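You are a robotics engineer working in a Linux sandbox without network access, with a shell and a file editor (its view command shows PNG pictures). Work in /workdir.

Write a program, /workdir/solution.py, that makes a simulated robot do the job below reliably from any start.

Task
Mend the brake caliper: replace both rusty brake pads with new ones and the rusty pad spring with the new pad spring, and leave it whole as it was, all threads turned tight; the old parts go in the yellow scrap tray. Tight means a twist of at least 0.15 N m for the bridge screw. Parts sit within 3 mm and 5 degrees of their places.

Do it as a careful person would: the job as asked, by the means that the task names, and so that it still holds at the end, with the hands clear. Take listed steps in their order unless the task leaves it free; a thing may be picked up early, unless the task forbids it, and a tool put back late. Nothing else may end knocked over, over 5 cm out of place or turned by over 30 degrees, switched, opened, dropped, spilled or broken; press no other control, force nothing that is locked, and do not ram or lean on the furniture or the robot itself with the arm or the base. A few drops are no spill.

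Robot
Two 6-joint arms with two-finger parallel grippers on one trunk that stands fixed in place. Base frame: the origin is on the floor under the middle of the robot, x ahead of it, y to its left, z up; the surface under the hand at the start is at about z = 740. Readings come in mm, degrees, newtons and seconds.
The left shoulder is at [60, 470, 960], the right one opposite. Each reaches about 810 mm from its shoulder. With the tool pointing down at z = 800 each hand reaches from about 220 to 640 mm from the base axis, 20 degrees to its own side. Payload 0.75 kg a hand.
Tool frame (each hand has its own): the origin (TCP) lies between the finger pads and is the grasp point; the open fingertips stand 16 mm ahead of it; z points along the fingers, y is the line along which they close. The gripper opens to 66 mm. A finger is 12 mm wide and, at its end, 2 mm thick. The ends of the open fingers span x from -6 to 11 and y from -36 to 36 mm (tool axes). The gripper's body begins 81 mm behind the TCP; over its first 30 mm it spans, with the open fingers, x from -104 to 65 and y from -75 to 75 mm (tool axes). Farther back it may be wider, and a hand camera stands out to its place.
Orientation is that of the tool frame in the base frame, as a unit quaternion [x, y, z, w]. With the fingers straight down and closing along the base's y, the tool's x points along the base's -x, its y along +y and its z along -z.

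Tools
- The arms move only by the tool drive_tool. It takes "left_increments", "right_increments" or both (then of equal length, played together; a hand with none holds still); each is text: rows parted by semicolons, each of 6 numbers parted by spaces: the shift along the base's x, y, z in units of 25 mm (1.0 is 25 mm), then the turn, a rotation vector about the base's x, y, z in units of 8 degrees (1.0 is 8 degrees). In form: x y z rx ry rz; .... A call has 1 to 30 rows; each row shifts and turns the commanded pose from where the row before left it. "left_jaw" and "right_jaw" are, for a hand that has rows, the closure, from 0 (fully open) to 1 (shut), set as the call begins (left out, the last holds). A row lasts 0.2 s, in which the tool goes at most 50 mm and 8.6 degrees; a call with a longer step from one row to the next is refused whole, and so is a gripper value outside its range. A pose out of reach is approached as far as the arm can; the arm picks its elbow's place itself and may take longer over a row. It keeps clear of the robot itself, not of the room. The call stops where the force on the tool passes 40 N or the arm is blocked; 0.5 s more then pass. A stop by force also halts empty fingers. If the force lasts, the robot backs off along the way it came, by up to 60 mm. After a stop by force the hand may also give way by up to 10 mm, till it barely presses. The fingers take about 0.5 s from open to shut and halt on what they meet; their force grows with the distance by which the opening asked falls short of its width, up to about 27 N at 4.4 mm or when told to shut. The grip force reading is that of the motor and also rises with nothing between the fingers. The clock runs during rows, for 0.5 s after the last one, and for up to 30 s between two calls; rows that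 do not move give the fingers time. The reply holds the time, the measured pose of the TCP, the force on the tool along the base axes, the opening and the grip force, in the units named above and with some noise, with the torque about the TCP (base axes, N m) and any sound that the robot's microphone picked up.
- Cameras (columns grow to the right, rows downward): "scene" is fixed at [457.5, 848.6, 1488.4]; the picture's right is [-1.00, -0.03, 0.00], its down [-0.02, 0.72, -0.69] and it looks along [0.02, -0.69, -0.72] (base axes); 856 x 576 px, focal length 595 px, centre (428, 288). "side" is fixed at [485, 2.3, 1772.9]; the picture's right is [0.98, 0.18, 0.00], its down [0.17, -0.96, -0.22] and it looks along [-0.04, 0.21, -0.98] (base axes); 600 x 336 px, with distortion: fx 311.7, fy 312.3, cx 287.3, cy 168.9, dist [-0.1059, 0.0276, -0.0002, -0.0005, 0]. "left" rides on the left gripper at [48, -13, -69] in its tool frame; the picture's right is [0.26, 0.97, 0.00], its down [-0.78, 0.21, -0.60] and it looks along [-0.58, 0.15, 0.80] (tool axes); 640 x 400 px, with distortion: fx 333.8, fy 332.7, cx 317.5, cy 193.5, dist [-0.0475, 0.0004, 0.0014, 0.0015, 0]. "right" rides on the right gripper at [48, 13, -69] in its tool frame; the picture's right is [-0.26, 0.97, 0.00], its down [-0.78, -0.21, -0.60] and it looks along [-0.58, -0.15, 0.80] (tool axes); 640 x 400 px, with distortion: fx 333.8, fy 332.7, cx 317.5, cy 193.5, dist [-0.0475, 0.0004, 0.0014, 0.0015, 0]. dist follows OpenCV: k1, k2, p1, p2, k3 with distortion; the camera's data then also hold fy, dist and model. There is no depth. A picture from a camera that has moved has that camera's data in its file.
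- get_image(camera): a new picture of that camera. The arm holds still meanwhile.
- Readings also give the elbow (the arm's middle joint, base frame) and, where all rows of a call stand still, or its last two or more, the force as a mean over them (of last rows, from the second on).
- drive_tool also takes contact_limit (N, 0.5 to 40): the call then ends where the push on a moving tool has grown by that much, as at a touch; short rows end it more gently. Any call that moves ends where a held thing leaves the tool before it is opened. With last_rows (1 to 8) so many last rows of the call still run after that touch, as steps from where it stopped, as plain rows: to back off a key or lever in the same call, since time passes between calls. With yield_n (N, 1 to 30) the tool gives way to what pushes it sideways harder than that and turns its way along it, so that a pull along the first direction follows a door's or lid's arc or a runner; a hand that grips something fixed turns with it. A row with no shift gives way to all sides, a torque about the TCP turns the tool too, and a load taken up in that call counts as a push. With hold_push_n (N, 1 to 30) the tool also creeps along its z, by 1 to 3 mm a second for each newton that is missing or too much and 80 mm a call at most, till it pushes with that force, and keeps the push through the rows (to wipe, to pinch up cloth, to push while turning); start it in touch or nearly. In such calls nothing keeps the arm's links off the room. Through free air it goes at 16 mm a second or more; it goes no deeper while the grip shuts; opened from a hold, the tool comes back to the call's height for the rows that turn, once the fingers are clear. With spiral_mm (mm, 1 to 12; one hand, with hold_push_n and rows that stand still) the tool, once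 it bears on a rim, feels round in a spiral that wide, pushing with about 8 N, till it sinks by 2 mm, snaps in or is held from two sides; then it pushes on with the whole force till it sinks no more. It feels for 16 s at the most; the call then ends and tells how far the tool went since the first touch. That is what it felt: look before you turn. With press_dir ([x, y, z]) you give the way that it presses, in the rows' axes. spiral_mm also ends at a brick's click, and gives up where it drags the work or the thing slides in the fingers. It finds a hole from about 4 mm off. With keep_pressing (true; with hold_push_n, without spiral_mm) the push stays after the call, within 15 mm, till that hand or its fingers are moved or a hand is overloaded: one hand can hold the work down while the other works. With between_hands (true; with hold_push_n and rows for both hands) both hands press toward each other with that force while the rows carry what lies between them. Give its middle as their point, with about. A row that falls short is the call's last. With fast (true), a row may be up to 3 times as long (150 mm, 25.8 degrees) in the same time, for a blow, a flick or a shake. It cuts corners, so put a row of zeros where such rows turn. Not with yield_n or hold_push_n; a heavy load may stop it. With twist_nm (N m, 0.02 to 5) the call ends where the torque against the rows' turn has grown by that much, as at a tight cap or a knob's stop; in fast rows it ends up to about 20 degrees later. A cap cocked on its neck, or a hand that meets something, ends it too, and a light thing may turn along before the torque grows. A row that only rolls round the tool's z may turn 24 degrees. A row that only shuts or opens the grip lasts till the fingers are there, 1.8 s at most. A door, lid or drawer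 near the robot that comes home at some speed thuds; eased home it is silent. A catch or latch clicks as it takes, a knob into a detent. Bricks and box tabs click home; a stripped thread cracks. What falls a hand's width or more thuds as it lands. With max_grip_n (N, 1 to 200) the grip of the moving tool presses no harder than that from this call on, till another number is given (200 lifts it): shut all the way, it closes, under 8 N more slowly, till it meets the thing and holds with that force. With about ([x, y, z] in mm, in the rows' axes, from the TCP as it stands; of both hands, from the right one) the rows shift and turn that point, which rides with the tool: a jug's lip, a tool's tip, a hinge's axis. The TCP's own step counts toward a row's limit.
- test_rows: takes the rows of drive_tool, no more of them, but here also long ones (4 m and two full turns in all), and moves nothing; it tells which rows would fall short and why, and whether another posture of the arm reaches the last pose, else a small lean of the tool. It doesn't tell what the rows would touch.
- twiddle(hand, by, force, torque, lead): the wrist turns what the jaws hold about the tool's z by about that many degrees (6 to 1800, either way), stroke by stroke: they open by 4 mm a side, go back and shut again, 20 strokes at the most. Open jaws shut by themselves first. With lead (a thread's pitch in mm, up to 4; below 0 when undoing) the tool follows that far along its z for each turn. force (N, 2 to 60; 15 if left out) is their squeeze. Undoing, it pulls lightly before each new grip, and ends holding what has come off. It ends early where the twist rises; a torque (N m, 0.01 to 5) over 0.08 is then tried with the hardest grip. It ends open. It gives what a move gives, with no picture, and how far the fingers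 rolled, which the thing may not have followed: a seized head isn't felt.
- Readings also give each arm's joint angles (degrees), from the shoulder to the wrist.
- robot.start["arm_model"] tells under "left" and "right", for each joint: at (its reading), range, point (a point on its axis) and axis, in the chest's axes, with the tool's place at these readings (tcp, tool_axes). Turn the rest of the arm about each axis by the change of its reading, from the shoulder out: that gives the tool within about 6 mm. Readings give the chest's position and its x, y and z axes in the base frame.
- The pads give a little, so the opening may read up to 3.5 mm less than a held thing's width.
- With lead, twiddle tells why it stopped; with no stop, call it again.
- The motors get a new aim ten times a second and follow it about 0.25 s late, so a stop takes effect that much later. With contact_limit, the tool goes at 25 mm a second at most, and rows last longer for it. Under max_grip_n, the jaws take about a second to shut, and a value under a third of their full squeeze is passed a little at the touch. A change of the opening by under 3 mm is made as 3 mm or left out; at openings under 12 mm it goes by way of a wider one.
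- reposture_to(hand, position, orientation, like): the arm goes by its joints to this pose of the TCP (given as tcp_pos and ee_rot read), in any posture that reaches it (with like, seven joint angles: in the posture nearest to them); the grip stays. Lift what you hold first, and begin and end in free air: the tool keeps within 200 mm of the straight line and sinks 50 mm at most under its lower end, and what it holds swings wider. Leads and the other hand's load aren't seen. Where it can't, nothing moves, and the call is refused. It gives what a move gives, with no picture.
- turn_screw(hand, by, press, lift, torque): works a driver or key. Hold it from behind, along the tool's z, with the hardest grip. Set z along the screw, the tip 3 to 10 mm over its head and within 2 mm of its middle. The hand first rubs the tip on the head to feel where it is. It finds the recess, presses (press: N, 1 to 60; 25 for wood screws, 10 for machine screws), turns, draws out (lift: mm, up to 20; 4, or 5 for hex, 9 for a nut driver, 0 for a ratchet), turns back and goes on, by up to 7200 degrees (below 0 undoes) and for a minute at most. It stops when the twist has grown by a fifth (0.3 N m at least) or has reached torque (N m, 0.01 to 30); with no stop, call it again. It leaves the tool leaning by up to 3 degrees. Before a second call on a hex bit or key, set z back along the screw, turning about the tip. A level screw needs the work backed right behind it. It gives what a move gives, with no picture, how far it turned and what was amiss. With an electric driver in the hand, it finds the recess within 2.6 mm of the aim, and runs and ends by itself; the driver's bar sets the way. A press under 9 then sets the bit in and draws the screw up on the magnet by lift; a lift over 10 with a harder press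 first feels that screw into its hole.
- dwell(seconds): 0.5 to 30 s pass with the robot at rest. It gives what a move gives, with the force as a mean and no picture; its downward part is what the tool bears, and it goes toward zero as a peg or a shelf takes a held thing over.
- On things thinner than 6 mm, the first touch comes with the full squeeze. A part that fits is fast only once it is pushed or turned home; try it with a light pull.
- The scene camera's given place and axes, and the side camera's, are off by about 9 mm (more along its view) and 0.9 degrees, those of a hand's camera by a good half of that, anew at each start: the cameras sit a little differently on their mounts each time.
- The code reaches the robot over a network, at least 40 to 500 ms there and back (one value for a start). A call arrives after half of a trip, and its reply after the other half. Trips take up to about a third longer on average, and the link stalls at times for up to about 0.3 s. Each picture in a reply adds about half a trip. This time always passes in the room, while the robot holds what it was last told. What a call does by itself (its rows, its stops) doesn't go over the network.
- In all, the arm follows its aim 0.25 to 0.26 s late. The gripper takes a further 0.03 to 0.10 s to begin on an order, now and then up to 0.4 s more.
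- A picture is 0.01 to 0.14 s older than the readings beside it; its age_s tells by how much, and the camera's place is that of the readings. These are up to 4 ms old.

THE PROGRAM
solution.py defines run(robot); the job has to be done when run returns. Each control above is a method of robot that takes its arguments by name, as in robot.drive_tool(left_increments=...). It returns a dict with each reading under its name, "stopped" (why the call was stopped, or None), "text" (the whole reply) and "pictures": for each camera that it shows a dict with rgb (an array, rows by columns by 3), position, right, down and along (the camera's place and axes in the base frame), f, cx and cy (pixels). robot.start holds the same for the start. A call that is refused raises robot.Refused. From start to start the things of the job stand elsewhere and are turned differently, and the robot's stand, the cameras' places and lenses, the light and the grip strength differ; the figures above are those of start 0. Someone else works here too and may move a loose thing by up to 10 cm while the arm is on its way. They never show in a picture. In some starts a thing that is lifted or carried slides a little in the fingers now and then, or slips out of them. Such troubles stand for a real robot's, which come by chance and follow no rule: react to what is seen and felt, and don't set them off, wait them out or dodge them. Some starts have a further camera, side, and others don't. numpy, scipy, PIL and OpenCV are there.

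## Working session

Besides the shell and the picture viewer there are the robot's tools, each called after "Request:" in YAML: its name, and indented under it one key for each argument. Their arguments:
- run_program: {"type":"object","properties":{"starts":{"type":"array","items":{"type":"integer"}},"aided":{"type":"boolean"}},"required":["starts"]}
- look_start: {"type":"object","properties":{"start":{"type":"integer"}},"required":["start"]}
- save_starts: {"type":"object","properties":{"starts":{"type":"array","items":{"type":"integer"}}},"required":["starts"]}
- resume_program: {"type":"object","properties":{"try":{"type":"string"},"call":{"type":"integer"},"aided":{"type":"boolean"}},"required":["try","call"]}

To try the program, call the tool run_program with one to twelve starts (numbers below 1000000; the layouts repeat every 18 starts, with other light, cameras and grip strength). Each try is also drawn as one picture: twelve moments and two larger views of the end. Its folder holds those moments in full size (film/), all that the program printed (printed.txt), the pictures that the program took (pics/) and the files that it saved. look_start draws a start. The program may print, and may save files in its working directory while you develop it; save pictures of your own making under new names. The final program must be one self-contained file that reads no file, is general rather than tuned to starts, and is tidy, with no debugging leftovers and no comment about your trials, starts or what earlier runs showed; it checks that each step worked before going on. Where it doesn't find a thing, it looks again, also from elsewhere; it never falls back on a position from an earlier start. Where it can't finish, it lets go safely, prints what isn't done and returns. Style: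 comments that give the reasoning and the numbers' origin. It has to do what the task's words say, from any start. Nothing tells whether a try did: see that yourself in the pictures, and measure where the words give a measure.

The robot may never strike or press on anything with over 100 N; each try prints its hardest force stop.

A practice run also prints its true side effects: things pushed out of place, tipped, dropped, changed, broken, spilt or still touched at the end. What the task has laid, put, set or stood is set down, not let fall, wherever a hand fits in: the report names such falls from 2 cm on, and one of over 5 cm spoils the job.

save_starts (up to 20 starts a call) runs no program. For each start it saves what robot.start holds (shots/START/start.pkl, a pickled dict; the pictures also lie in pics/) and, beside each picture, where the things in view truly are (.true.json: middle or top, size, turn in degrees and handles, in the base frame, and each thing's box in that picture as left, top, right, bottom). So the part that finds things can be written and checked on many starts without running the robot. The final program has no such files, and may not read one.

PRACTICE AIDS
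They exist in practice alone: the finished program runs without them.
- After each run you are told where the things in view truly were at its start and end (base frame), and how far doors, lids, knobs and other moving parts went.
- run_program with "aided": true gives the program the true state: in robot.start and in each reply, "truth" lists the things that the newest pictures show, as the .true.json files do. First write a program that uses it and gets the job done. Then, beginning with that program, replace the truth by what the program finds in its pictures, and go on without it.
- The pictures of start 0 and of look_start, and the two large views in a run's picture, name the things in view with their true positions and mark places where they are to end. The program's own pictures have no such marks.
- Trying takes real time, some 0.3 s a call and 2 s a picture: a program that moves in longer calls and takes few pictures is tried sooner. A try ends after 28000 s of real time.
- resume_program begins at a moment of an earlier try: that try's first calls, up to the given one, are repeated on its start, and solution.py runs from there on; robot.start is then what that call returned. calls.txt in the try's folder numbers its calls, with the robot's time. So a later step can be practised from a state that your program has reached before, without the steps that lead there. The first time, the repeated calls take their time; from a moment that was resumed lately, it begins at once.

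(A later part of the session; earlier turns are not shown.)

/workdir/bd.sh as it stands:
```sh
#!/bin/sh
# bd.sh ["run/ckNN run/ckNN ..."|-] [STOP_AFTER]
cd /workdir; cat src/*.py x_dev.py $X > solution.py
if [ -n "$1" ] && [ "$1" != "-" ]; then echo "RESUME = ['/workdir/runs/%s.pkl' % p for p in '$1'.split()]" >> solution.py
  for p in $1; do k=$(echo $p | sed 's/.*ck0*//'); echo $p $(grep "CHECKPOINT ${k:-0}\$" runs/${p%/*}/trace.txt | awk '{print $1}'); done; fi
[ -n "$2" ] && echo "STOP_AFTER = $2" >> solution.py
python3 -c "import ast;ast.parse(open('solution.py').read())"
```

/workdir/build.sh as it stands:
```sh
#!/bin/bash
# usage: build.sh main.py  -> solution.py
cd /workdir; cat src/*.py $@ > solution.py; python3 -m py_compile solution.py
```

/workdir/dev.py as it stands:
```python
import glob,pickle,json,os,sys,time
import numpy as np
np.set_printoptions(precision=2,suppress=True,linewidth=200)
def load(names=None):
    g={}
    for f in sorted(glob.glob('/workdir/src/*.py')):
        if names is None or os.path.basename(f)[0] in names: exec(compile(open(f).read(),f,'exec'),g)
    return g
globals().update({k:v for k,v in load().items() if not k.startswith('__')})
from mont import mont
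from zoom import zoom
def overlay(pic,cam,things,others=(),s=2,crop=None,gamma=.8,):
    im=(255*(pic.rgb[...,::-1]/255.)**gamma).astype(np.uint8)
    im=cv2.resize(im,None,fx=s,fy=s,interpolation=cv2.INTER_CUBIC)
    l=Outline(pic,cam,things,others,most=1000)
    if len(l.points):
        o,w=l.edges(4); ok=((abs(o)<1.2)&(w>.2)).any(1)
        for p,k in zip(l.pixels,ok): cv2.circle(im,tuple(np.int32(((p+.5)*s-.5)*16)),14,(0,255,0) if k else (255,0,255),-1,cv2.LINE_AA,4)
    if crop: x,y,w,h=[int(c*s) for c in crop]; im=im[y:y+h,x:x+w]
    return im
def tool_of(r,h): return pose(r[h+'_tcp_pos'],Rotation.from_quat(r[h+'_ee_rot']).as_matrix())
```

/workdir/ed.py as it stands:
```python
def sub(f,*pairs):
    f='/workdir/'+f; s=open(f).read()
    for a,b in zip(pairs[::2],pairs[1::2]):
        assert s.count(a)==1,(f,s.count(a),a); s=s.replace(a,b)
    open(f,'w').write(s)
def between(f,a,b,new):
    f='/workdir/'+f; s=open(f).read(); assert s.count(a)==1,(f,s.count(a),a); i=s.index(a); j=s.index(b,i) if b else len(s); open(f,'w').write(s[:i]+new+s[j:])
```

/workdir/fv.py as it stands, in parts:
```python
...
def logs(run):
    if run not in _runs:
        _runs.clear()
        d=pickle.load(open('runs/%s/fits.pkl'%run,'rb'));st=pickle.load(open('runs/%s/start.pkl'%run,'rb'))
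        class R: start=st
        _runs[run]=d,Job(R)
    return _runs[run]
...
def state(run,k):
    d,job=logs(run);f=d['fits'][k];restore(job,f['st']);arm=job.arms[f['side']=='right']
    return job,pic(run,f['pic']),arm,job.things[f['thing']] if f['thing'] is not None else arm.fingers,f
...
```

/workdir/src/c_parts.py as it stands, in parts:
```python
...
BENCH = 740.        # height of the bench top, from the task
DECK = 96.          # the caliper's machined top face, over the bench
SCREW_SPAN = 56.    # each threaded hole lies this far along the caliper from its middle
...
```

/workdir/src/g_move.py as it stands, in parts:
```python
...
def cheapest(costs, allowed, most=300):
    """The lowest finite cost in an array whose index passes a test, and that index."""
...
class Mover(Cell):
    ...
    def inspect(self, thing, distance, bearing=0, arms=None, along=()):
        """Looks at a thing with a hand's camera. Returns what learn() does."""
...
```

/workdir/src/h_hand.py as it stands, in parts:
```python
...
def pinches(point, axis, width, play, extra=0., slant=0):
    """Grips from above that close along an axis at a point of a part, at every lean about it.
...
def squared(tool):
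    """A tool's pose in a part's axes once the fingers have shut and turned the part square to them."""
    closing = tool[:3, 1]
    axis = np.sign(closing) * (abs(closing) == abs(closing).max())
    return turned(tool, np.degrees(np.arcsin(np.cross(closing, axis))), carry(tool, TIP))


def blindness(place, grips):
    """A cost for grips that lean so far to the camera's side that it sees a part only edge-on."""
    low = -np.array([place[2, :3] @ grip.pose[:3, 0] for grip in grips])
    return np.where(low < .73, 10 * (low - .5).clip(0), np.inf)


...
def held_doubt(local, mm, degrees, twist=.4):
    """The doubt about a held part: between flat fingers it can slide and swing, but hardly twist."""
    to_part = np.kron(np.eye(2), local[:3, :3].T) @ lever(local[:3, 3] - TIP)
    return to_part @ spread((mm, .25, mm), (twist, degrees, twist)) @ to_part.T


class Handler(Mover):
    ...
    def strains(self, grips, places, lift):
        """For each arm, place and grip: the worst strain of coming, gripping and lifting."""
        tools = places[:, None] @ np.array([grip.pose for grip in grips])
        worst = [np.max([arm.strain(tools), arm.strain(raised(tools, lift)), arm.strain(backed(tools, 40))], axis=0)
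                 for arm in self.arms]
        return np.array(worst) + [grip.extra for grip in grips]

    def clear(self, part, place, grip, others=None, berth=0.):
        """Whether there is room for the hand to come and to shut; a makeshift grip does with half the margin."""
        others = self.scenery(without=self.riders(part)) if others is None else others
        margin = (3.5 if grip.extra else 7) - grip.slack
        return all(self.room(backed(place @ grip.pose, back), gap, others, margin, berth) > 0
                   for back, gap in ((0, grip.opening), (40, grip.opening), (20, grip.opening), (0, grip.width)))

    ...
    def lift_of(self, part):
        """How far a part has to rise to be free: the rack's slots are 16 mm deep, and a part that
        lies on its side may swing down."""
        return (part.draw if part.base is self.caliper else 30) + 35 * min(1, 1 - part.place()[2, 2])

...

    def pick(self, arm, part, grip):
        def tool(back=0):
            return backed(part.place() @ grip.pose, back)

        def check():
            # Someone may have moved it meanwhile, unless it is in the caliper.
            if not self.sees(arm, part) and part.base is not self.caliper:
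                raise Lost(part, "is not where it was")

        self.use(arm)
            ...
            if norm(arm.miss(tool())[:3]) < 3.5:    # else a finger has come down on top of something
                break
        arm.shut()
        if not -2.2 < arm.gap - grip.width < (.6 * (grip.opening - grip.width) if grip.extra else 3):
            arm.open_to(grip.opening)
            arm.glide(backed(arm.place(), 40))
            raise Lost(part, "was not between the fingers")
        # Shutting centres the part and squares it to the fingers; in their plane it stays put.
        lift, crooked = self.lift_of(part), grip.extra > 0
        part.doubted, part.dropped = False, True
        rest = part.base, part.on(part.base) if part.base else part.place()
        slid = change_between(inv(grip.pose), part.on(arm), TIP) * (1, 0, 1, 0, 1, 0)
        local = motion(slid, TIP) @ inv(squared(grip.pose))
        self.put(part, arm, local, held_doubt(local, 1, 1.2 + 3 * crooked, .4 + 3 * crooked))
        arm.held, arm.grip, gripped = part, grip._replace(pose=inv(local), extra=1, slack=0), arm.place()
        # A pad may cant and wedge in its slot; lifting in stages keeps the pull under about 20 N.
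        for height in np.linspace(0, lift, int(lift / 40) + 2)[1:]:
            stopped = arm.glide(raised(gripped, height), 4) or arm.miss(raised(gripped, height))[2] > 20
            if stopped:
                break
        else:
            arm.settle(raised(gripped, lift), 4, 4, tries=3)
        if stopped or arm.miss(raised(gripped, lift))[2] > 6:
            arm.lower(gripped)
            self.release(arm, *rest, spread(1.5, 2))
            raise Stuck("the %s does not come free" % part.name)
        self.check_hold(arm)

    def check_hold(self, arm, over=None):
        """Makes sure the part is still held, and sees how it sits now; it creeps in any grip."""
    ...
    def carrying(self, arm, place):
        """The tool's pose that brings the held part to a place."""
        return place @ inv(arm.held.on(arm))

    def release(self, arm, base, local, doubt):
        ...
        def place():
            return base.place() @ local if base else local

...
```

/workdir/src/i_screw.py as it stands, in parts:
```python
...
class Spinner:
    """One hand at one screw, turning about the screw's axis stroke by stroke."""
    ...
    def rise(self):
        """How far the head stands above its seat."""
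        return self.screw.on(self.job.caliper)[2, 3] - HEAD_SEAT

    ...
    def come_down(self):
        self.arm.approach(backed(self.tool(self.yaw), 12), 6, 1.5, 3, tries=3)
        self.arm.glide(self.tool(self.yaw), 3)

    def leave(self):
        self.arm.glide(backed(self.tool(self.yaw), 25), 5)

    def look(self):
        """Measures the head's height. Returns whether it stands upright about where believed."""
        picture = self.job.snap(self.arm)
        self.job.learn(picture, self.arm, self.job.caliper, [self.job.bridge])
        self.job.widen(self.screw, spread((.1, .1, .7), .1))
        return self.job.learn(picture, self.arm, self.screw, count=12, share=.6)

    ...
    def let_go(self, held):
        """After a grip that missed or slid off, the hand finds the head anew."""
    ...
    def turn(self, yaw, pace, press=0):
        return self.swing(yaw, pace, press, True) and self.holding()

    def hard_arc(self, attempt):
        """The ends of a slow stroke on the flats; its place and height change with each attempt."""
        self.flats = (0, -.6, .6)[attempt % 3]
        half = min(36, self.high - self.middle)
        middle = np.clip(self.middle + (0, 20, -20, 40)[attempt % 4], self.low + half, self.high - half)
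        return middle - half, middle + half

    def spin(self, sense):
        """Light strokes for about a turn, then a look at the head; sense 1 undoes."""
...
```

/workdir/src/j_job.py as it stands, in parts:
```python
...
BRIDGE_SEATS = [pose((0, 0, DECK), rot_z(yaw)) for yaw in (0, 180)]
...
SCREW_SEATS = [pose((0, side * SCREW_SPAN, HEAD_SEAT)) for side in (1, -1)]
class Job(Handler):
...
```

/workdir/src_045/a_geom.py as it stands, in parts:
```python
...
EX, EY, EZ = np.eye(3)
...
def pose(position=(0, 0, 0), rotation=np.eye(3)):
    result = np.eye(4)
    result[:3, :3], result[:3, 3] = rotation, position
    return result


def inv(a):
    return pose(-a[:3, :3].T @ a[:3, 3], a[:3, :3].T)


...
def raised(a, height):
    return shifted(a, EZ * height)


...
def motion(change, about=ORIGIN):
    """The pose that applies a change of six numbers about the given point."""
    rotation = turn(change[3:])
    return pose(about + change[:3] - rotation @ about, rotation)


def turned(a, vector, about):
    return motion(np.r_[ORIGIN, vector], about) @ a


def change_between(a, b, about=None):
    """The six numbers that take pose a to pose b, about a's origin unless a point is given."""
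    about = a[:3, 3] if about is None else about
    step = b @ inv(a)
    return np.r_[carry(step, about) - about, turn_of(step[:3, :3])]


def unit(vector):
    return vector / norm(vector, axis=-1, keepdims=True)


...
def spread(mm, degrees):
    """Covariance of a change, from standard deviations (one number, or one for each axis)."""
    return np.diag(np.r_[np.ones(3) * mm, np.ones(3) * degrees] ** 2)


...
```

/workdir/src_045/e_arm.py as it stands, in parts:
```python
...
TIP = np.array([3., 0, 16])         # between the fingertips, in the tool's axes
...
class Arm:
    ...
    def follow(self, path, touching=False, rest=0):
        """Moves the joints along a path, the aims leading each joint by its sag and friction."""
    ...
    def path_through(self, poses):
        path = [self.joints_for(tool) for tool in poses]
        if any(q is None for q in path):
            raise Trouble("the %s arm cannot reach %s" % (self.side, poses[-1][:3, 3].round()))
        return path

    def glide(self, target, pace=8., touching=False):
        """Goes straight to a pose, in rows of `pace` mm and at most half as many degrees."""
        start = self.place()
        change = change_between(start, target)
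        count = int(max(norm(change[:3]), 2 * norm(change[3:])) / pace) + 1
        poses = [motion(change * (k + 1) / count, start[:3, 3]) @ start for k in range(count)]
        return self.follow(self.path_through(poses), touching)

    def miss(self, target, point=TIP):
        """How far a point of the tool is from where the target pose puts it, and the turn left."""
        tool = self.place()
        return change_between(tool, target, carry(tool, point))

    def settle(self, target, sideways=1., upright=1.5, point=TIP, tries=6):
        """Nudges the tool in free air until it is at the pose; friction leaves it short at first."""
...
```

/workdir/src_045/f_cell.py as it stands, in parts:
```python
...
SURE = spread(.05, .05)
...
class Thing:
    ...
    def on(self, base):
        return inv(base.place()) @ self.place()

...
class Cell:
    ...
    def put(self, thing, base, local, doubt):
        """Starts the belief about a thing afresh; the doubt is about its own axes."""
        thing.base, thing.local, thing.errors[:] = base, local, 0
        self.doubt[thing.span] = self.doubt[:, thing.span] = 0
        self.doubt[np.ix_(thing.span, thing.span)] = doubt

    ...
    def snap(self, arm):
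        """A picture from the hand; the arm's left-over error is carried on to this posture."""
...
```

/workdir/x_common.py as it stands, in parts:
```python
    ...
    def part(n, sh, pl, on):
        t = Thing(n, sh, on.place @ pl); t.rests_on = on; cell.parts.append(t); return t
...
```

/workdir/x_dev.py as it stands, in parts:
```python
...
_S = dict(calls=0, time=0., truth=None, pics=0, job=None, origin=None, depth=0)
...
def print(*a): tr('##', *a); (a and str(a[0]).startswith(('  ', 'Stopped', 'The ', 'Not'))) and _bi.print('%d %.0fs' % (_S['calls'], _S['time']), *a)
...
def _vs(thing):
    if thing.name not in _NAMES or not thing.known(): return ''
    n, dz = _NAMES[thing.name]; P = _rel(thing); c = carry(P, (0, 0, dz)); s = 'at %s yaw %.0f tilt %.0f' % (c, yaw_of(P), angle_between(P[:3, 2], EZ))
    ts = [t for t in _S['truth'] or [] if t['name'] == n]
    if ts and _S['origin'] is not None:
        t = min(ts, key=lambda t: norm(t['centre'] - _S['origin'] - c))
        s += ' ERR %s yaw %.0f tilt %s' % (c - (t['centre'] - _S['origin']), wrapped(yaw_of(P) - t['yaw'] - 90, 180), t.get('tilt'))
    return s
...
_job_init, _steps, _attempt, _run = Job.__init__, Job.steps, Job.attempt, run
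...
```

Request:
run_program:
  starts: [0,1,2,5,9,15,11,3,14,4]
  aided: true

```text
start 0: the program ran to its end; ended at 999 s after 443 calls; force stops 0; side effects: none; picture: runs/054_start0/film.png
truly, at the start (base frame, mm): new brake pad middle [498.0, -110.0, 776.0], turned -90.0 degrees; new brake pad middle [552.0, -110.0, 776.0], turned -90.0 degrees; new pad spring middle [417.0, -27.0, 746.0], turned 41.0 degrees; pad bridge middle [475.0, 150.0, 844.0], turned -90.0 degrees; bridge screw middle [475.0, 206.0, 843.0], turned -90.0 degrees; bridge screw middle [475.0, 94.0, 843.0], turned -90.0 degrees; rusty brake pad middle [456.0, 150.0, 816.0], turned -90.0 degrees; rusty brake pad middle [493.0, 150.0, 816.0], turned 90.0 degrees; rusty pad spring middle [475.0, 150.0, 836.0], turned -90.0 degrees; scrap top [485.0, 430.0, 744.0], turned -88.0 degrees; green t-handle hex key middle [320.0, -164.0, 800.0], turned -180.0 degrees; yellow scrap tray middle [485.0, 430.0, 760.0], turned -88.0 degrees
truly, at the end (base frame, mm): new brake pad middle [498.0, -110.0, 776.0], turned -90.0 degrees; new brake pad middle [552.0, -110.0, 776.0], turned -90.0 degrees; new pad spring middle [417.0, -27.0, 746.0], turned 41.0 degrees; pad bridge middle [293.0, 58.0, 748.0], turned -164.0 degrees; bridge screw middle [504.0, 416.0, 749.0], turned -25.0 degrees; bridge screw middle [478.0, 130.0, 843.0], turned 169.0 degrees; rusty brake pad middle [456.0, 150.0, 816.0], turned -90.0 degrees; rusty brake pad middle [494.0, 150.0, 816.0], turned 90.0 degrees; rusty pad spring middle [477.0, 150.0, 836.0], turned -90.0 degrees; scrap top [485.0, 430.0, 744.0], turned -88.0 degrees; green t-handle hex key middle [320.0, -164.0, 800.0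], turned -180.0 degrees; yellow scrap tray middle [485.0, 430.0, 760.0], turned -88.0 degrees
311 715s   LIE bridge [  0.   0. 104.] y-90 t0;  screw [  0.  56. 111.] y43 t0;  screw [  0. -56. 111.] y65 t0;
348 793s   LIE bridge [  0.   0. 104.] y-90 t0;  screw [  0.  58. 115.] y24 t18;  screw [  0. -53. 115.] y71 t20;
386 873s   LIE bridge [ -6.   1. 107.] y-88 t14;  screw [-12.  57. 115.] y15 t32;  screw [ -6. -56. 110.] y80 t27;
428 962s   LIE bridge [-182.  -92.    8.] y-164 t180;  screw [ 29. 266.   9.] y-25 t82;  screw [  3. -20. 103.] y169 t108;
441 989s The caliper is mended.
calls 443 pics 90 sim 999s real 448s cpu 63s

start 1: the program ran to its end; ended at 772 s after 335 calls; force stops 0; side effects: none; picture: runs/054_start1/film.png
truly, at the start (base frame, mm): new brake pad middle [498.0, -410.0, 776.0], turned -90.0 degrees; new brake pad middle [552.0, -410.0, 776.0], turned -90.0 degrees; new pad spring middle [593.0, -133.0, 746.0], turned -68.0 degrees; pad bridge middle [475.0, -150.0, 844.0], turned -90.0 degrees; bridge screw middle [475.0, -94.0, 843.0], turned -90.0 degrees; bridge screw middle [475.0, -206.0, 843.0], turned -90.0 degrees; rusty brake pad middle [456.0, -150.0, 816.0], turned -90.0 degrees; rusty brake pad middle [494.0, -150.0, 816.0], turned 90.0 degrees; rusty pad spring middle [475.0, -150.0, 836.0], turned -90.0 degrees; scrap top [485.0, 130.0, 744.0], turned -88.0 degrees; green t-handle hex key middle [320.0, -464.0, 800.0], turned -180.0 degrees; yellow scrap tray middle [485.0, 130.0, 760.0], turned -88.0 degrees
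truly, at the end (base frame, mm): new brake pad middle [498.0, -410.0, 776.0], turned -90.0 degrees; new brake pad middle [552.0, -410.0, 776.0], turned -90.0 degrees; new pad spring middle [593.0, -133.0, 746.0], turned -68.0 degrees; pad bridge middle [382.0, -142.0, 755.0], turned -80.0 degrees; bridge screw middle [315.0, -52.0, 745.0], turned -145.0 degrees; bridge screw middle [385.0, -198.0, 752.0], turned 100.0 degrees; rusty brake pad middle [456.0, -150.0, 816.0], turned -90.0 degrees; rusty brake pad middle [494.0, -150.0, 816.0], turned 90.0 degrees; rusty pad spring middle [475.0, -150.0, 836.0], turned -90.0 degrees; scrap top [485.0, 130.0, 744.0], turned -88.0 degrees; green t-handle hex key middle [320.0, -464.0, 800.0], turned -180.0 degrees
320 733s   LIE bridge [-93.   8.  15.] y-80 t127;  screw [-160.   98.    5.] y-145 t82;  screw [-90. -48.  12.] y100 t109;
333 761s The caliper is mended.
calls 335 pics 64 sim 772s real 335s cpu 29s

start 2: the program ran to its end; ended at 1025 s after 458 calls; force stops 0; side effects: none; picture: runs/054_start2/film.png
truly, at the start (base frame, mm): new brake pad middle [498.0, -210.0, 776.0], turned -90.0 degrees; new brake pad middle [552.0, -210.0, 776.0], turned -90.0 degrees; new pad spring middle [699.0, -262.0, 746.0], turned -103.0 degrees; pad bridge middle [475.0, 50.0, 844.0], turned -90.0 degrees; bridge screw middle [475.0, 106.0, 843.0], turned -90.0 degrees; bridge screw middle [475.0, -6.0, 843.0], turned -90.0 degrees; rusty brake pad middle [456.0, 50.0, 816.0], turned -90.0 degrees; rusty brake pad middle [494.0, 50.0, 816.0], turned 90.0 degrees; rusty pad spring middle [475.0, 50.0, 836.0], turned -90.0 degrees; scrap top [485.0, 330.0, 744.0], turned -88.0 degrees; yellow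 scrap tray middle [485.0, 330.0, 760.0], turned -88.0 degrees; green t-handle hex key middle [320.0, -264.0, 800.0], turned -180.0 degrees
truly, at the end (base frame, mm): new brake pad middle [498.0, -210.0, 776.0], turned -90.0 degrees; new brake pad middle [552.0, -210.0, 776.0], turned -90.0 degrees; new pad spring middle [699.0, -262.0, 746.0], turned -103.0 degrees; pad bridge middle [429.0, 145.0, 750.0], turned -153.0 degrees; bridge screw middle [332.0, 113.0, 745.0], turned -165.0 degrees; bridge screw middle [375.0, 74.0, 745.0], turned 9.0 degrees; rusty brake pad middle [457.0, 50.0, 816.0], turned -90.0 degrees; rusty brake pad middle [493.0, 50.0, 816.0], turned 90.0 degrees; rusty pad spring middle [474.0, 51.0, 836.0], turned -90.0 degrees; scrap top [485.0, 330.0, 744.0], turned -88.0 degrees; green t-handle hex key middle [320.0, -264.0, 800.0], turned -180.0 degrees; yellow scrap tray middle [485.0, 330.0, 760.0], turned -88.0 degrees
399 888s   LIE bridge [  0.   0. 104.] y-90 t0;  screw [ -2.  55. 115.] y28 t17;  screw [ -3. -56. 115.] y90 t18;
443 982s   LIE bridge [-46.  95.  10.] y-153 t0;  screw [-143.   63.    5.] y-165 t83;  screw [-100.   24.    5.] y9 t83;
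456 1014s The caliper is mended.
calls 458 pics 71 sim 1025s real 443s cpu 40s

start 5: the program ran to its end; ended at 976 s after 451 calls; force stops 0; side effects: none; picture: runs/054_start5/film.png
truly, at the start (base frame, mm): new brake pad middle [498.0, -310.0, 776.0], turned -90.0 degrees; new brake pad middle [552.0, -310.0, 776.0], turned -90.0 degrees; new pad spring middle [435.0, -272.0, 746.0], turned 76.0 degrees; pad bridge middle [475.0, -50.0, 844.0], turned -90.0 degrees; bridge screw middle [475.0, 6.0, 843.0], turned -90.0 degrees; bridge screw middle [475.0, -106.0, 843.0], turned -90.0 degrees; rusty brake pad middle [456.0, -50.0, 816.0], turned -90.0 degrees; rusty brake pad middle [494.0, -50.0, 816.0], turned 90.0 degrees; rusty pad spring middle [475.0, -50.0, 836.0], turned -90.0 degrees; scrap top [485.0, 230.0, 744.0], turned -88.0 degrees; green t-handle hex key middle [320.0, -364.0, 800.0], turned -180.0 degrees; yellow scrap tray middle [485.0, 230.0, 760.0], turned -88.0 degrees
truly, at the end (base frame, mm): new brake pad middle [498.0, -310.0, 776.0], turned -90.0 degrees; new brake pad middle [552.0, -310.0, 776.0], turned -90.0 degrees; new pad spring middle [435.0, -272.0, 746.0], turned 76.0 degrees; pad bridge middle [473.0, -54.0, 848.0], turned -101.0 degrees; bridge screw middle [513.0, -33.0, 841.0], turned 29.0 degrees; bridge screw middle [462.0, -108.0, 853.0], turned 68.0 degrees; rusty brake pad middle [456.0, -50.0, 816.0], turned -90.0 degrees; rusty brake pad middle [493.0, -50.0, 816.0], turned 90.0 degrees; rusty pad spring middle [475.0, -50.0, 836.0], turned -90.0 degrees; scrap top [485.0, 230.0, 744.0], turned -88.0 degrees; green t-handle hex key middle [320.0, -364.0, 800.0], turned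 -180.0 degrees; yellow scrap tray middle [485.0, 230.0, 760.0], turned -88.0 degrees
437 939s   LIE bridge [ -2.  -4. 108.] y-101 t0;  screw [ 38.  17. 101.] y29 t79;  screw [-13. -58. 113.] y68 t17;
449 964s The caliper is mended.
calls 451 pics 63 sim 976s real 431s cpu 31s

start 9: the program ran to its end; ended at 986 s after 506 calls; force stops 0; side effects: none; picture: runs/054_start9/film.png
truly, at the start (base frame, mm): new brake pad middle [548.0, -360.0, 776.0], turned -90.0 degrees; new brake pad middle [602.0, -360.0, 776.0], turned -90.0 degrees; new pad spring middle [412.0, -190.0, 746.0], turned 88.0 degrees; pad bridge middle [525.0, -100.0, 844.0], turned -90.0 degrees; bridge screw middle [525.0, -156.0, 843.0], turned -90.0 degrees; rusty brake pad middle [507.0, -100.0, 816.0], turned -90.0 degrees; rusty brake pad middle [544.0, -100.0, 816.0], turned 90.0 degrees; rusty pad spring middle [525.0, -100.0, 836.0], turned -90.0 degrees; scrap top [535.0, 180.0, 744.0], turned -88.0 degrees; green t-handle hex key middle [370.0, -414.0, 800.0], turned -180.0 degrees; yellow scrap tray middle [535.0, 180.0, 760.0], turned -88.0 degrees
truly, at the end (base frame, mm): new brake pad middle [548.0, -360.0, 776.0], turned -90.0 degrees; new brake pad middle [602.0, -360.0, 776.0], turned -90.0 degrees; new pad spring middle [412.0, -190.0, 746.0], turned 88.0 degrees; pad bridge middle [392.0, -128.0, 748.0], turned 25.0 degrees; bridge screw middle [340.0, -152.0, 756.0], turned 80.0 degrees; bridge screw middle [369.0, -103.0, 745.0], turned 106.0 degrees; rusty brake pad middle [507.0, -100.0, 816.0], turned -90.0 degrees; rusty brake pad middle [544.0, -100.0, 816.0], turned 90.0 degrees; rusty pad spring middle [525.0, -100.0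, 836.0], turned -90.0 degrees; scrap top [535.0, 180.0, 744.0], turned -88.0 degrees; green t-handle hex key middle [370.0, -414.0, 800.0], turned -180.0 degrees
409 782s   LIE bridge [  0.   0. 104.] y-90 t0;  screw [  0.  54. 115.] y-42 t18;  screw [  0. -56. 111.] y29 t0;
449 865s   LIE bridge [-129.  -27.    8.] y25 t0;  screw [-179.  -50.   16.] y81 t18;  screw [-79.   3.  25.] y142 t34;
492 950s   LIE bridge [-133.  -28.    8.] y25 t0;  screw [-185.  -52.   16.] y80 t19;  screw [-156.   -3.    5.] y106 t83;
504 975s The caliper is mended.
calls 506 pics 86 sim 986s real 451s cpu 52s

start 15: the program ran to its end; ended at 887 s after 428 calls; force stops 0; side effects: none; picture: runs/054_start15/film.png
truly, at the start (base frame, mm): new brake pad middle [548.0, -160.0, 776.0], turned -90.0 degrees; new brake pad middle [602.0, -160.0, 776.0], turned -90.0 degrees; new pad spring middle [456.0, -286.0, 746.0], turned 57.0 degrees; pad bridge middle [525.0, 100.0, 844.0], turned -90.0 degrees; bridge screw middle [525.0, 156.0, 843.0], turned -90.0 degrees; bridge screw middle [525.0, 44.0, 843.0], turned -90.0 degrees; rusty brake pad middle [506.0, 100.0, 816.0], turned -90.0 degrees; rusty brake pad middle [544.0, 100.0, 816.0], turned 90.0 degrees; rusty pad spring middle [525.0, 100.0, 836.0], turned -90.0 degrees; scrap top [535.0, 380.0, 744.0], turned -88.0 degrees; green t-handle hex key middle [370.0, -214.0, 800.0], turned -180.0 degrees
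truly, at the end (base frame, mm): new brake pad middle [548.0, -160.0, 776.0], turned -90.0 degrees; new brake pad middle [602.0, -160.0, 776.0], turned -90.0 degrees; new pad spring middle [456.0, -286.0, 746.0], turned 57.0 degrees; pad bridge middle [519.0, 105.0, 848.0], turned -90.0 degrees; bridge screw middle [515.0, 162.0, 855.0], turned 54.0 degrees; bridge screw middle [518.0, 49.0, 852.0], turned 74.0 degrees; rusty brake pad middle [507.0, 100.0, 816.0], turned -90.0 degrees; rusty brake pad middle [543.0, 100.0, 816.0], turned 90.0 degrees; rusty pad spring middle [525.0, 100.0, 836.0], turned -90.0 degrees; scrap top [535.0, 380.0, 744.0], turned -88.0 degrees; green t-handle hex key middle [370.0, -214.0, 800.0], turned -180.0 degrees; yellow scrap tray middle [535.0, 380.0, 760.0], turned -88.0 degrees
414 850s   LIE bridge [ -6.   5. 108.] y-90 t22;  screw [-10.  62. 115.] y54 t37;  screw [ -7. -51. 112.] y74 t29;
426 875s The caliper is mended.
calls 428 pics 63 sim 887s real 406s cpu 30s

start 11: the program ran to its end; ended at 865 s after 424 calls; force stops 0; side effects: none; picture: runs/054_start11/film.png
truly, at the start (base frame, mm): new brake pad middle [498.0, -310.0, 776.0], turned -90.0 degrees; new brake pad middle [552.0, -310.0, 776.0], turned -90.0 degrees; new pad spring middle [348.0, -5.0, 746.0], turned 63.0 degrees; pad bridge middle [475.0, -50.0, 844.0], turned -90.0 degrees; bridge screw middle [475.0, 6.0, 843.0], turned -90.0 degrees; bridge screw middle [475.0, -106.0, 843.0], turned -90.0 degrees; rusty brake pad middle [456.0, -50.0, 816.0], turned -90.0 degrees; rusty brake pad middle [494.0, -50.0, 816.0], turned 90.0 degrees; rusty pad spring middle [475.0, -50.0, 836.0], turned -90.0 degrees; scrap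 top [485.0, 230.0, 744.0], turned -88.0 degrees; green t-handle hex key middle [320.0, -364.0, 800.0], turned -180.0 degrees; yellow scrap tray middle [485.0, 230.0, 760.0], turned -88.0 degrees
truly, at the end (base frame, mm): new brake pad middle [498.0, -310.0, 776.0], turned -90.0 degrees; new brake pad middle [552.0, -310.0, 776.0], turned -90.0 degrees; new pad spring middle [348.0, -5.0, 746.0], turned 63.0 degrees; pad bridge middle [410.0, -96.0, 801.0], turned -53.0 degrees; bridge screw middle [385.0, -78.0, 751.0], turned -129.0 degrees; bridge screw middle [327.0, -158.0, 745.0], turned 62.0 degrees; rusty brake pad middle [457.0, -50.0, 816.0], turned -90.0 degrees; rusty brake pad middle [494.0, -50.0, 816.0], turned 90.0 degrees; rusty pad spring middle [475.0, -50.0, 836.0], turned -90.0 degrees; scrap top [485.0, 230.0, 744.0], turned -88.0 degrees; green t-handle hex key middle [320.0, -364.0, 800.0], turned -180.0 degrees; yellow scrap tray middle [485.0, 230.0, 760.0], turned -88.0 degrees
409 828s   LIE bridge [-65. -46.  61.] y-53 t98;  screw [-90. -28.  11.] y-129 t111;  screw [-148. -108.    5.] y62 t82;
422 855s The caliper is mended.
calls 424 pics 59 sim 865s real 392s cpu 28s

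start 3: the program ran to its end; ended at 925 s after 475 calls; force stops 0; side effects: none; picture: runs/054_start3/film.png
truly, at the start (base frame, mm): new brake pad middle [498.0, -210.0, 776.0], turned -90.0 degrees; new brake pad middle [552.0, -210.0, 776.0], turned -90.0 degrees; new pad spring middle [322.0, 9.0, 746.0], turned 88.0 degrees; pad bridge middle [475.0, 50.0, 844.0], turned -90.0 degrees; bridge screw middle [475.0, 106.0, 843.0], turned -90.0 degrees; bridge screw middle [475.0, -6.0, 843.0], turned -90.0 degrees; rusty brake pad middle [456.0, 50.0, 816.0], turned -90.0 degrees; rusty brake pad middle [494.0, 50.0, 816.0], turned 90.0 degrees; rusty pad spring middle [475.0, 50.0, 836.0], turned -90.0 degrees; scrap top [485.0, 330.0, 744.0], turned -88.0 degrees; green t-handle hex key middle [320.0, -264.0, 800.0], turned -180.0 degrees; yellow scrap tray middle [485.0, 330.0, 760.0], turned -88.0 degrees; caliper leaflet middle [719.0, 161.0, 873.0], turned -95.0 degrees
truly, at the end (base frame, mm): new brake pad middle [498.0, -210.0, 776.0], turned -90.0 degrees; new brake pad middle [552.0, -210.0, 776.0], turned -90.0 degrees; new pad spring middle [322.0, 9.0, 746.0], turned 88.0 degrees; pad bridge middle [387.0, 92.0, 755.0], turned -101.0 degrees; bridge screw middle [397.0, 149.0, 755.0], turned 177.0 degrees; bridge screw middle [375.0, 38.0, 753.0], turned 166.0 degrees; rusty brake pad middle [456.0, 50.0, 816.0], turned -90.0 degrees; rusty brake pad middle [494.0, 50.0, 816.0], turned 90.0 degrees; rusty pad spring middle [475.0, 50.0, 836.0], turned -90.0 degrees; scrap top [485.0, 330.0, 744.0], turned -88.0 degrees; green t-handle hex key middle [320.0, -264.0, 800.0], turned -180.0 degrees; yellow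 scrap tray middle [485.0, 330.0, 760.0], turned -88.0 degrees
461 891s   LIE bridge [-88.  42.  15.] y-101 t136;  screw [-78.  99.  15.] y177 t130;  screw [-100.  -12.   13.] y166 t118;
473 914s The caliper is mended.
calls 475 pics 64 sim 925s real 417s cpu 32s

start 14: the program ran to its end; ended at 882 s after 435 calls; force stops 0; side effects: none; picture: runs/054_start14/film.png
truly, at the start (base frame, mm): new brake pad middle [548.0, -360.0, 776.0], turned -90.0 degrees; new brake pad middle [602.0, -360.0, 776.0], turned -90.0 degrees; new pad spring middle [347.0, -152.0, 746.0], turned -110.0 degrees; pad bridge middle [525.0, -100.0, 844.0], turned -90.0 degrees; bridge screw middle [525.0, -44.0, 843.0], turned -90.0 degrees; bridge screw middle [525.0, -156.0, 843.0], turned -90.0 degrees; rusty brake pad middle [506.0, -100.0, 816.0], turned -90.0 degrees; rusty brake pad middle [544.0, -100.0, 816.0], turned 90.0 degrees; rusty pad spring middle [525.0, -100.0, 836.0], turned -90.0 degrees; scrap top [535.0, 180.0, 744.0], turned -88.0 degrees; green t-handle hex key middle [370.0, -414.0, 800.0], turned -180.0 degrees; yellow scrap tray middle [535.0, 180.0, 760.0], turned -88.0 degrees
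truly, at the end (base frame, mm): new brake pad middle [548.0, -360.0, 776.0], turned -90.0 degrees; new brake pad middle [602.0, -360.0, 776.0], turned -90.0 degrees; new pad spring middle [347.0, -152.0, 746.0], turned -110.0 degrees; pad bridge middle [511.0, -116.0, 846.0], turned -94.0 degrees; bridge screw middle [516.0, -61.0, 851.0], turned 26.0 degrees; bridge screw middle [521.0, -238.0, 745.0], turned 15.0 degrees; rusty brake pad middle [506.0, -100.0, 816.0], turned -90.0 degrees; rusty brake pad middle [544.0, -100.0, 816.0], turned 90.0 degrees; rusty pad spring middle [525.0, -100.0, 836.0], turned -90.0 degrees; scrap top [535.0, 180.0, 744.0], turned -88.0 degrees; green t-handle hex key middle [370.0, -414.0, 800.0], turned -180.0 degrees
421 846s   LIE bridge [-14. -16. 106.] y-94 t14;  screw [ -9.  39. 111.] y26 t30;  screw [  -4. -138.    5.] y15 t83;
433 871s The caliper is mended.
calls 435 pics 62 sim 882s real 397s cpu 29s

start 4: the program ran to its end; ended at 1080 s after 436 calls; force stops 0; side effects: none; picture: runs/054_start4/film.png
truly, at the start (base frame, mm): new brake pad middle [498.0, -210.0, 776.0], turned -90.0 degrees; new brake pad middle [552.0, -210.0, 776.0], turned -90.0 degrees; new pad spring middle [430.0, -100.0, 746.0], turned 155.0 degrees; pad bridge middle [475.0, 50.0, 844.0], turned -90.0 degrees; bridge screw middle [475.0, 106.0, 843.0], turned -90.0 degrees; bridge screw middle [475.0, -6.0, 843.0], turned -90.0 degrees; rusty brake pad middle [456.0, 50.0, 816.0], turned -90.0 degrees; rusty brake pad middle [494.0, 50.0, 816.0], turned 90.0 degrees; rusty pad spring middle [475.0, 50.0, 836.0], turned -90.0 degrees; scrap top [485.0, 330.0, 744.0], turned -88.0 degrees; green t-handle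 hex key middle [320.0, -264.0, 800.0], turned -180.0 degrees; yellow scrap tray middle [485.0, 330.0, 760.0], turned -88.0 degrees
truly, at the end (base frame, mm): new brake pad middle [498.0, -210.0, 776.0], turned -90.0 degrees; new brake pad middle [552.0, -210.0, 776.0], turned -90.0 degrees; new pad spring middle [430.0, -100.0, 746.0], turned 155.0 degrees; pad bridge middle [396.0, 94.0, 748.0], turned -88.0 degrees; bridge screw middle [394.0, 151.0, 756.0], turned 14.0 degrees; rusty brake pad middle [456.0, 50.0, 816.0], turned -90.0 degrees; rusty brake pad middle [494.0, 50.0, 816.0], turned 90.0 degrees; rusty pad spring middle [475.0, 50.0, 836.0], turned -90.0 degrees; scrap top [485.0, 330.0, 744.0], turned -88.0 degrees; green t-handle hex key middle [320.0, -264.0, 800.0], turned -180.0 degrees; yellow scrap tray middle [485.0, 330.0, 760.0], turned -88.0 degrees
422 1038s   LIE bridge [-79.  44.   8.] y-88 t0;  screw [-81. 101.  16.] y14 t18;  screw [-251.    7. -689.] y-127 t81;
434 1067s The caliper is mended.
calls 436 pics 61 sim 1080s real 457s cpu 32s
```

```bash
cd /workdir && cp -r src src_054 && python3 - <<'E'
from ed import *
sub('src/h_hand.py','''    def pick(self, arm, part, grip):
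        def tool(back=0):''','''    def grasp(self, arm, part, grip):
        """Brings the fingers to a part, looking on the way, and shuts them on it."""
        def tool(back=0):''',
'''        lift, crooked = self.lift_of(part), grip.extra > 0
        part.doubted, part.dropped = False, True
        rest = part.base, part.on(part.base) if part.base else part.place()
        slid = change_between(inv(grip.pose), part.on(arm), TIP) * (1, 0, 1, 0, 1, 0)
        local = motion(slid, TIP) @ inv(squared(grip.pose))
        self.put(part, arm, local, held_doubt(local, 1, 1.2 + 3 * crooked, .4 + 3 * crooked))
        arm.held, arm.grip, gripped = part, grip._replace(pose=inv(local), extra=1, slack=0), arm.place()
''','''        slid = change_between(inv(grip.pose), part.on(arm), TIP) * (1, 0, 1, 0, 1, 0)
        local, crooked = motion(slid, TIP) @ inv(squared(grip.pose)), grip.extra > 0
        self.put(part, arm, local, held_doubt(local, 1, 1.2 + 3 * crooked, .4 + 3 * crooked))
        arm.held, arm.grip = part, grip._replace(pose=inv(local), extra=1, slack=0)
        part.doubted, part.dropped = False, True

    def pick(self, arm, part, grip):
        lift, base = self.lift_of(part), part.base
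        self.grasp(arm, part, grip)
        gripped, local = arm.place(), part.on(base) if base else part.place()
''','''            self.release(arm, *rest, spread(1.5, 2))''','''            self.release(arm, base, local, spread(1.5, 2))''')
E
cat > x_sw.py <<'E'


def hinged(hinge, angle, tilt):
    out = unit(hinge * (1, 1, 0)); foot = out * SCREW_SPAN + EZ * DECK
    tilted = turned(BRIDGE_SEATS[0], np.cross(EZ, out) * tilt, foot)
    return raised(turned(tilted, EZ * angle, foot), 12 * abs(np.sin(np.radians(tilt))))
def _loosen(job):
    s = Spinner(job, job.screws[1]); s.come_down(); s.look()
    for attempt in range(20):
        if s.rise() < 1.2:
            first, last = s.hard_arc(attempt); s.let_go(s.grip(first) and s.turn(last, 2.5))
        s.spin(1)
        if s.rise() > 3.8: print('  rise %.1f' % s.rise()); return s.leave()
def _tell(job, arm, what):
    job.snap(arm)
    print('  ' + what, *['%s %s y%.0f t%s;' % (t['name'][-6:], np.array(t['centre']) - _S['origin'], t['yaw'], t.get('tilt')) for t in _S['truth'] if t['name'] in ('pad bridge', 'bridge screw')], 'F', arm.reply[arm.side + '_wrist_force'])
def _swing(job):
    hinge = SCREW_SEATS[1][:3, 3]; b = job.bridge; best = (np.inf,)
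    for goal in (160, -160):
        places = job.caliper.place() @ np.array([hinged(hinge, 0, 0), *(hinged(hinge, a, TILT) for a in np.linspace(0, goal, 9)), hinged(hinge, goal, -12)])
        costs = job.strains(b.grips, places, 0).max(1) + blindness(b.place(), b.grips)
        c, ix = cheapest(costs, lambda a, g: job.clear(b, places[0], b.grips[g]))
        if c < best[0]: best = c, goal, job.arms[ix[0]], b.grips[ix[1]]
    c, goal, arm, grip = best; print('  plan %.1f' % c, goal, arm.side)
    job.put(job.screws[0], b, raised(SCREW_SEATS[0], -DECK), SURE)
    job.grasp(arm, b, grip)
    tool = lambda a, t: job.carrying(arm, job.caliper.place() @ hinged(hinge, a, t))
    _tell(job, arm, 'gripped')
    for t in (3, 6, TILT):
        arm.glide(tool(0, t), 2, touching=True); arm.glide(tool(0, t), 2, touching=True); _tell(job, arm, 'tilt %d miss %s' % (t, arm.miss(tool(0, t))))
    if arm.miss(tool(0, TILT))[2] > 7:
        arm.glide(tool(0, 0), 2, touching=True); job.release(arm, job.caliper, BRIDGE_SEATS[0], spread(1, 1)); print('  LOCKED'); return
    job.check_hold(arm, job.caliper); arm.settle(tool(0, TILT), 1, 1); _tell(job, arm, 'settled')
    at = 0
    for to in (goal / 16, goal / 4, goal / 2, goal):
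        arm.follow(arm.path_through([tool(a, TILT) for a in np.linspace(at, to, int(abs(to - at) / 4) + 2)[1:]]), touching=True); at = to
        _tell(job, arm, 'at %d miss %s' % (to, arm.miss(tool(to, TILT))))
    for t in (0, -6, -12):
        arm.glide(tool(goal, t), 2, touching=True); _tell(job, arm, 'tilt %d miss %s' % (t, arm.miss(tool(goal, t))))
    job.release(arm, job.caliper, hinged(hinge, goal, -12), spread(2, 4)); _tell(job, arm, 'released')
    for bearing in (-60, 60): job.inspect(b, 200, bearing); _tell(job, job.busy, 'seen ' + _vs(b))
TILT = 9
def _sw_steps(self): _S['k'] = _S.get('first', 0); return (_steps(self)[:2] + [('loosen', lambda: _loosen(self)), ('swing', lambda: _swing(self))])[_S['k']:]
Job.steps = _sw_steps
E
X=x_sw.py ./bd.sh 054_start0/ck02
```

```text
054_start0/ck02 176
```

Request:
resume_program:
  try: "054_start0"
  call: 176
  aided: true

```text
start 0: the program ran to its end; ended at 579 s after 59 calls; force stops 0; side effects: none; picture: runs/055_start0/film.png
truly, at the start (base frame, mm): new brake pad middle [498.0, -110.0, 776.0], turned -90.0 degrees; new brake pad middle [552.0, -110.0, 776.0], turned -90.0 degrees; new pad spring middle [417.0, -27.0, 746.0], turned 41.0 degrees; pad bridge middle [475.0, 150.0, 844.0], turned -90.0 degrees; bridge screw middle [475.0, 206.0, 843.0], turned -90.0 degrees; bridge screw middle [475.0, 94.0, 843.0], turned -90.0 degrees; rusty brake pad middle [456.0, 150.0, 816.0], turned -90.0 degrees; rusty brake pad middle [493.0, 150.0, 816.0], turned 90.0 degrees; rusty pad spring middle [475.0, 150.0, 836.0], turned -90.0 degrees; scrap top [485.0, 430.0, 744.0], turned -88.0 degrees; green t-handle hex key middle [320.0, -164.0, 800.0], turned -180.0 degrees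; yellow scrap tray middle [485.0, 430.0, 760.0], turned -88.0 degrees
truly, at the end (base frame, mm): new brake pad middle [498.0, -110.0, 776.0], turned -90.0 degrees; new brake pad middle [552.0, -110.0, 776.0], turned -90.0 degrees; new pad spring middle [417.0, -27.0, 746.0], turned 41.0 degrees; pad bridge middle [475.0, 150.0, 844.0], turned -90.0 degrees; bridge screw middle [475.0, 206.0, 851.0], turned 43.0 degrees; bridge screw middle [475.0, 94.0, 848.0], turned 160.0 degrees; rusty brake pad middle [456.0, 150.0, 816.0], turned -90.0 degrees; rusty brake pad middle [493.0, 150.0, 816.0], turned 90.0 degrees; rusty pad spring middle [475.0, 150.0, 836.0], turned -90.0 degrees; scrap top [485.0, 430.0, 744.0], turned -88.0 degrees; green t-handle hex key middle [320.0, -164.0, 800.0], turned -180.0 degrees; yellow scrap tray middle [485.0, 430.0, 760.0], turned -88.0 degrees; caliper leaflet middle [774.0, 314.0, 873.0], turned -104.0 degrees
resume 054_start0/ck02.pkl 3.1
233 577s   rise 4.7
^^^
  File "solution.py", line 2606, in _my_attempt
    return _attempt(self, step)
  File "solution.py", line 2128, in attempt
    return step()
  File "solution.py", line 2672, in <lambda>
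    def _sw_steps(self): _S['k'] = _S.get('first', 0); return (_steps(self)[:2] + [('loosen', lambda: _loosen(self)), ('swing', lambda: _swing(self))])[_S['k']:]
                                                                                                                                        ~~~~~~^^^^^^
  File "solution.py", line 2653, in _swing
    c, goal, arm, grip = best; print('  plan %.1f' % c, goal, arm.side)
    ^^^^^^^^^^^^^^^^^^
ValueError: not enough values to unpack (expected 4, got 1)

calls 234 pics 7 sim 579s real 70s cpu 5s
```

```bash
cd /workdir && cat > t_sw.py <<'E'
from fv import *
def hinged(hinge, angle, tilt):
    out = unit(hinge * (1, 1, 0)); foot = out * SCREW_SPAN + EZ * DECK
    tilted = turned(BRIDGE_SEATS[0], np.cross(EZ, out) * tilt, foot)
    return raised(turned(tilted, EZ * angle, foot), 12 * abs(np.sin(np.radians(tilt))))
d,job=logs('054_start0');job.state[:]=0
for c in ((475,150),(475,-150),(475,50),(475,-50),(525,-100),(525,100)):
    C=pose((*c,BENCH))
    for side in (1,-1):
        hinge=EY*56*side;row=[]
        for sense in (1,-1):
            for goal in (135,160):
                best=[]
                for y in (0,25):
                    grips=pinches((0,y*side,9.5),EX,25.2,7)
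                    places=C@np.array([hinged(hinge,0,0),*(hinged(hinge,a,9) for a in np.linspace(0,goal*sense,9)),hinged(hinge,goal*sense,-12)])
                    costs=job.strains(grips,places,0).max(1)+blindness(places[0],grips)
                    a,g=np.unravel_index(costs.argmin(),costs.shape);best.append('%4.1f%s%+3d'%(costs.min(),'lr'[a],(g%19)*5-45))
                row.append('%s%d: %s'%('near' if sense*side<0 else 'far',goal,' '.join(best)))
        print(c,'%+d'%side,' | '.join(row))
E
./build.sh; python3 t_sw.py
```

```text
(475, 150) +1 far135:  0.4l +0  0.4l +0 | far160:  0.5l +0  0.5l +0 | near135:  0.5l +0  0.5l +0 | near160:  0.5l +0  0.5l +0
(475, 150) -1 near135:  2.6l +0  2.8l -5 | near160:  infl-45  infl-45 | far135:  infl-45  infl-45 | far160:  infl-45  infl-45
(475, -150) +1 far135:  infl-45  infl-45 | far160:  infl-45  infl-45 | near135:  2.6r +0  2.8r -5 | near160:  infl-45  infl-45
(475, -150) -1 near135:  0.5r +0  0.5r +0 | near160:  0.5r +0  0.5r +0 | far135:  0.4r +0  0.4r +0 | far160:  0.5r +0  0.5r +0
(475, 50) +1 far135:  2.0l-15  1.6l-10 | far160:  3.2l-10  3.1l -5 | near135:  5.1l +5  4.5l +0 | near160:  5.1l +5  4.5l +0
(475, 50) -1 near135:  infl-45  infl-45 | near160:  infl-45  infl-45 | far135:  infl-45  infl-45 | far160:  infl-45  infl-45
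(475, -50) +1 far135:  infl-45  infl-45 | far160:  infl-45  infl-45 | near135:  infl-45  infl-45 | near160:  infl-45  infl-45
(475, -50) -1 near135:  5.1r +5  4.5r +0 | near160:  5.1r +5  4.5r +0 | far135:  2.0r-15  1.6r-10 | far160:  3.2r-10  3.1r -5
(525, -100) +1 far135:  infl-45  infl-45 | far160:  infl-45  infl-45 | near135:  infl-45  infl-45 | near160:  infl-45  infl-45
(525, -100) -1 near135:  9.5r +5  7.3r +0 | near160:  9.5r +5  7.3r +0 | far135:  2.7r-20  2.4r-20 | far160:  4.3r-10  4.3r -5
(525, 100) +1 far135:  2.7l-20  2.4l-20 | far160:  4.3l-10  4.3l -5 | near135:  9.6l +5  7.3l +0 | near160:  9.6l +5  7.3l +0
(525, 100) -1 near135:  infl-45  infl-45 | near160:  infl-45  infl-45 | far135:  infl-45  infl-45 | far160:  infl-45  infl-45
```

```bash
cd /workdir && python3 - <<'E'
import json,glob
names={}
for s in range(18):
    seen={}
    for f in glob.glob('shots/%d/**/*.true.json'%s,recursive=True):
        t=json.load(open(f));t=t['things'] if isinstance(t,dict) else t
        for x in t: seen[x['name']]=x
    b=seen.get('pad bridge');l=seen.get('caliper leaflet')
    print(s,b and b['centre'],l and {k:v for k,v in l.items() if k not in('name','box')},[n for n in seen if n not in names]);names.update(seen)
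E
sed -i 's/job.screws\[1\]); s.come/job.screws[HINGE]); s.come/; s/SCREW_SEATS\[1\]\[:3, 3\]/SCREW_SEATS[HINGE][:3, 3]/; s/job.put(job.screws\[0\], b, raised(SCREW_SEATS\[0\]/job.put(job.screws[1 - HINGE], b, raised(SCREW_SEATS[1 - HINGE]/' x_sw.py; echo "HINGE = 1" >> x_sw.py; grep -h "found True\|spinner" runs/054_start1/trace.txt runs/054_start5/trace.txt runs/054_start9/trace.txt| head -20
```

```text
0 [475.0, 150.0, 844.0] None ['new brake pad', 'new pad spring', 'pad bridge', 'bridge screw', 'rusty brake pad', 'rusty pad spring', 'scrap', 'green t-handle hex key', 'yellow scrap tray']
1 [475.0, -150.0, 844.0] None []
2 [475.0, 50.0, 844.0] None []
3 [475.0, 50.0, 844.0] {'centre': [719.0, 161.0, 873.0], 'size': [420.0, 193.0, 265.0], 'yaw': -95.0, 'tilt': 0, 'foot_top_z': [740.0, 1005.0]} ['caliper leaflet']
4 [475.0, 50.0, 844.0] None []
5 [475.0, -50.0, 844.0] None []
6 [475.0, 50.0, 844.0] {'centre': [699.0, 202.0, 873.0], 'size': [420.0, 193.0, 265.0], 'yaw': -87.0, 'tilt': 0, 'foot_top_z': [740.0, 1005.0]} []
7 [475.0, 50.0, 844.0] {'centre': [729.0, -30.0, 873.0], 'size': [420.0, 193.0, 265.0], 'yaw': -96.0, 'tilt': 0, 'foot_top_z': [740.0, 1005.0]} []
8 [475.0, 50.0, 844.0] {'centre': [743.0, 10.0, 873.0], 'size': [420.0, 193.0, 265.0], 'yaw': -93.0, 'tilt': 0, 'foot_top_z': [740.0, 1005.0]} []
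9 [525.0, -100.0, 844.0] None []
10 [475.0, 50.0, 844.0] None []
11 [475.0, -50.0, 844.0] None []
12 [475.0, -50.0, 844.0] None []
13 [475.0, -50.0, 844.0] {'centre': [713.0, 114.0, 873.0], 'size': [420.0, 193.0, 265.0], 'yaw': -86.0, 'tilt': 0, 'foot_top_z': [740.0, 1005.0]} []
14 [525.0, -100.0, 844.0] None []
15 [525.0, 100.0, 844.0] None []
16 [475.0, -50.0, 844.0] None []
17 [475.0, 50.0, 844.0] None []
   8    31 found True [ 471.5 -150.2  740.1] 2
  49   128 found True [ 526.1 -412.5  740.1] 0
  72   174 found True [ 320.5 -468.5  740. ] 0
  87   203 found True [ 591.9 -135.5  740. ] 21
  95   223 found True [482.5 128.6 739.9] 2
 101   236 spinner right 0 -160 160
 211   478 spinner right 0 -160 160
  11    35 found True [472.7 -46.1 740. ] 0
  51   141 found True [ 527.6 -307.1  740.3] 0
  64   166 found True [ 322.8 -360.7  740.1] 1
  87   215 found True [ 438.9 -270.2  740. ] 166
  93   232 found True [487.5 234.  740.1] 2
 103   260 spinner left 20 -50 50
 319   672 spinner right 0 -160 160
   8    28 found True [ 523.7 -101.   740.2] 0
  49   129 found True [ 573.2 -358.9  740.1] 0
  71   169 found True [ 368.1 -414.3  740. ] 0
  87   194 found True [ 409.5 -187.5  740. ] 178
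  93   210 found True [530.3 182.7 740.2] 2
  99   219 spinner right 25 -50 50
```

```bash
cd /workdir && X=x_sw.py ./bd.sh 054_start1/ck02; ls shots/6 shots/6/pics 2>/dev/null | head -20
```

```text
054_start1/ck02 206
shots/6:
pics
start.pkl

shots/6/pics:
000_left.json
000_left.png
000_left.true.json
000_right.json
000_right.png
000_right.true.json
000_scene.json
000_scene.png
000_scene.true.json
000_side.json
000_side.png
000_side.true.json
```

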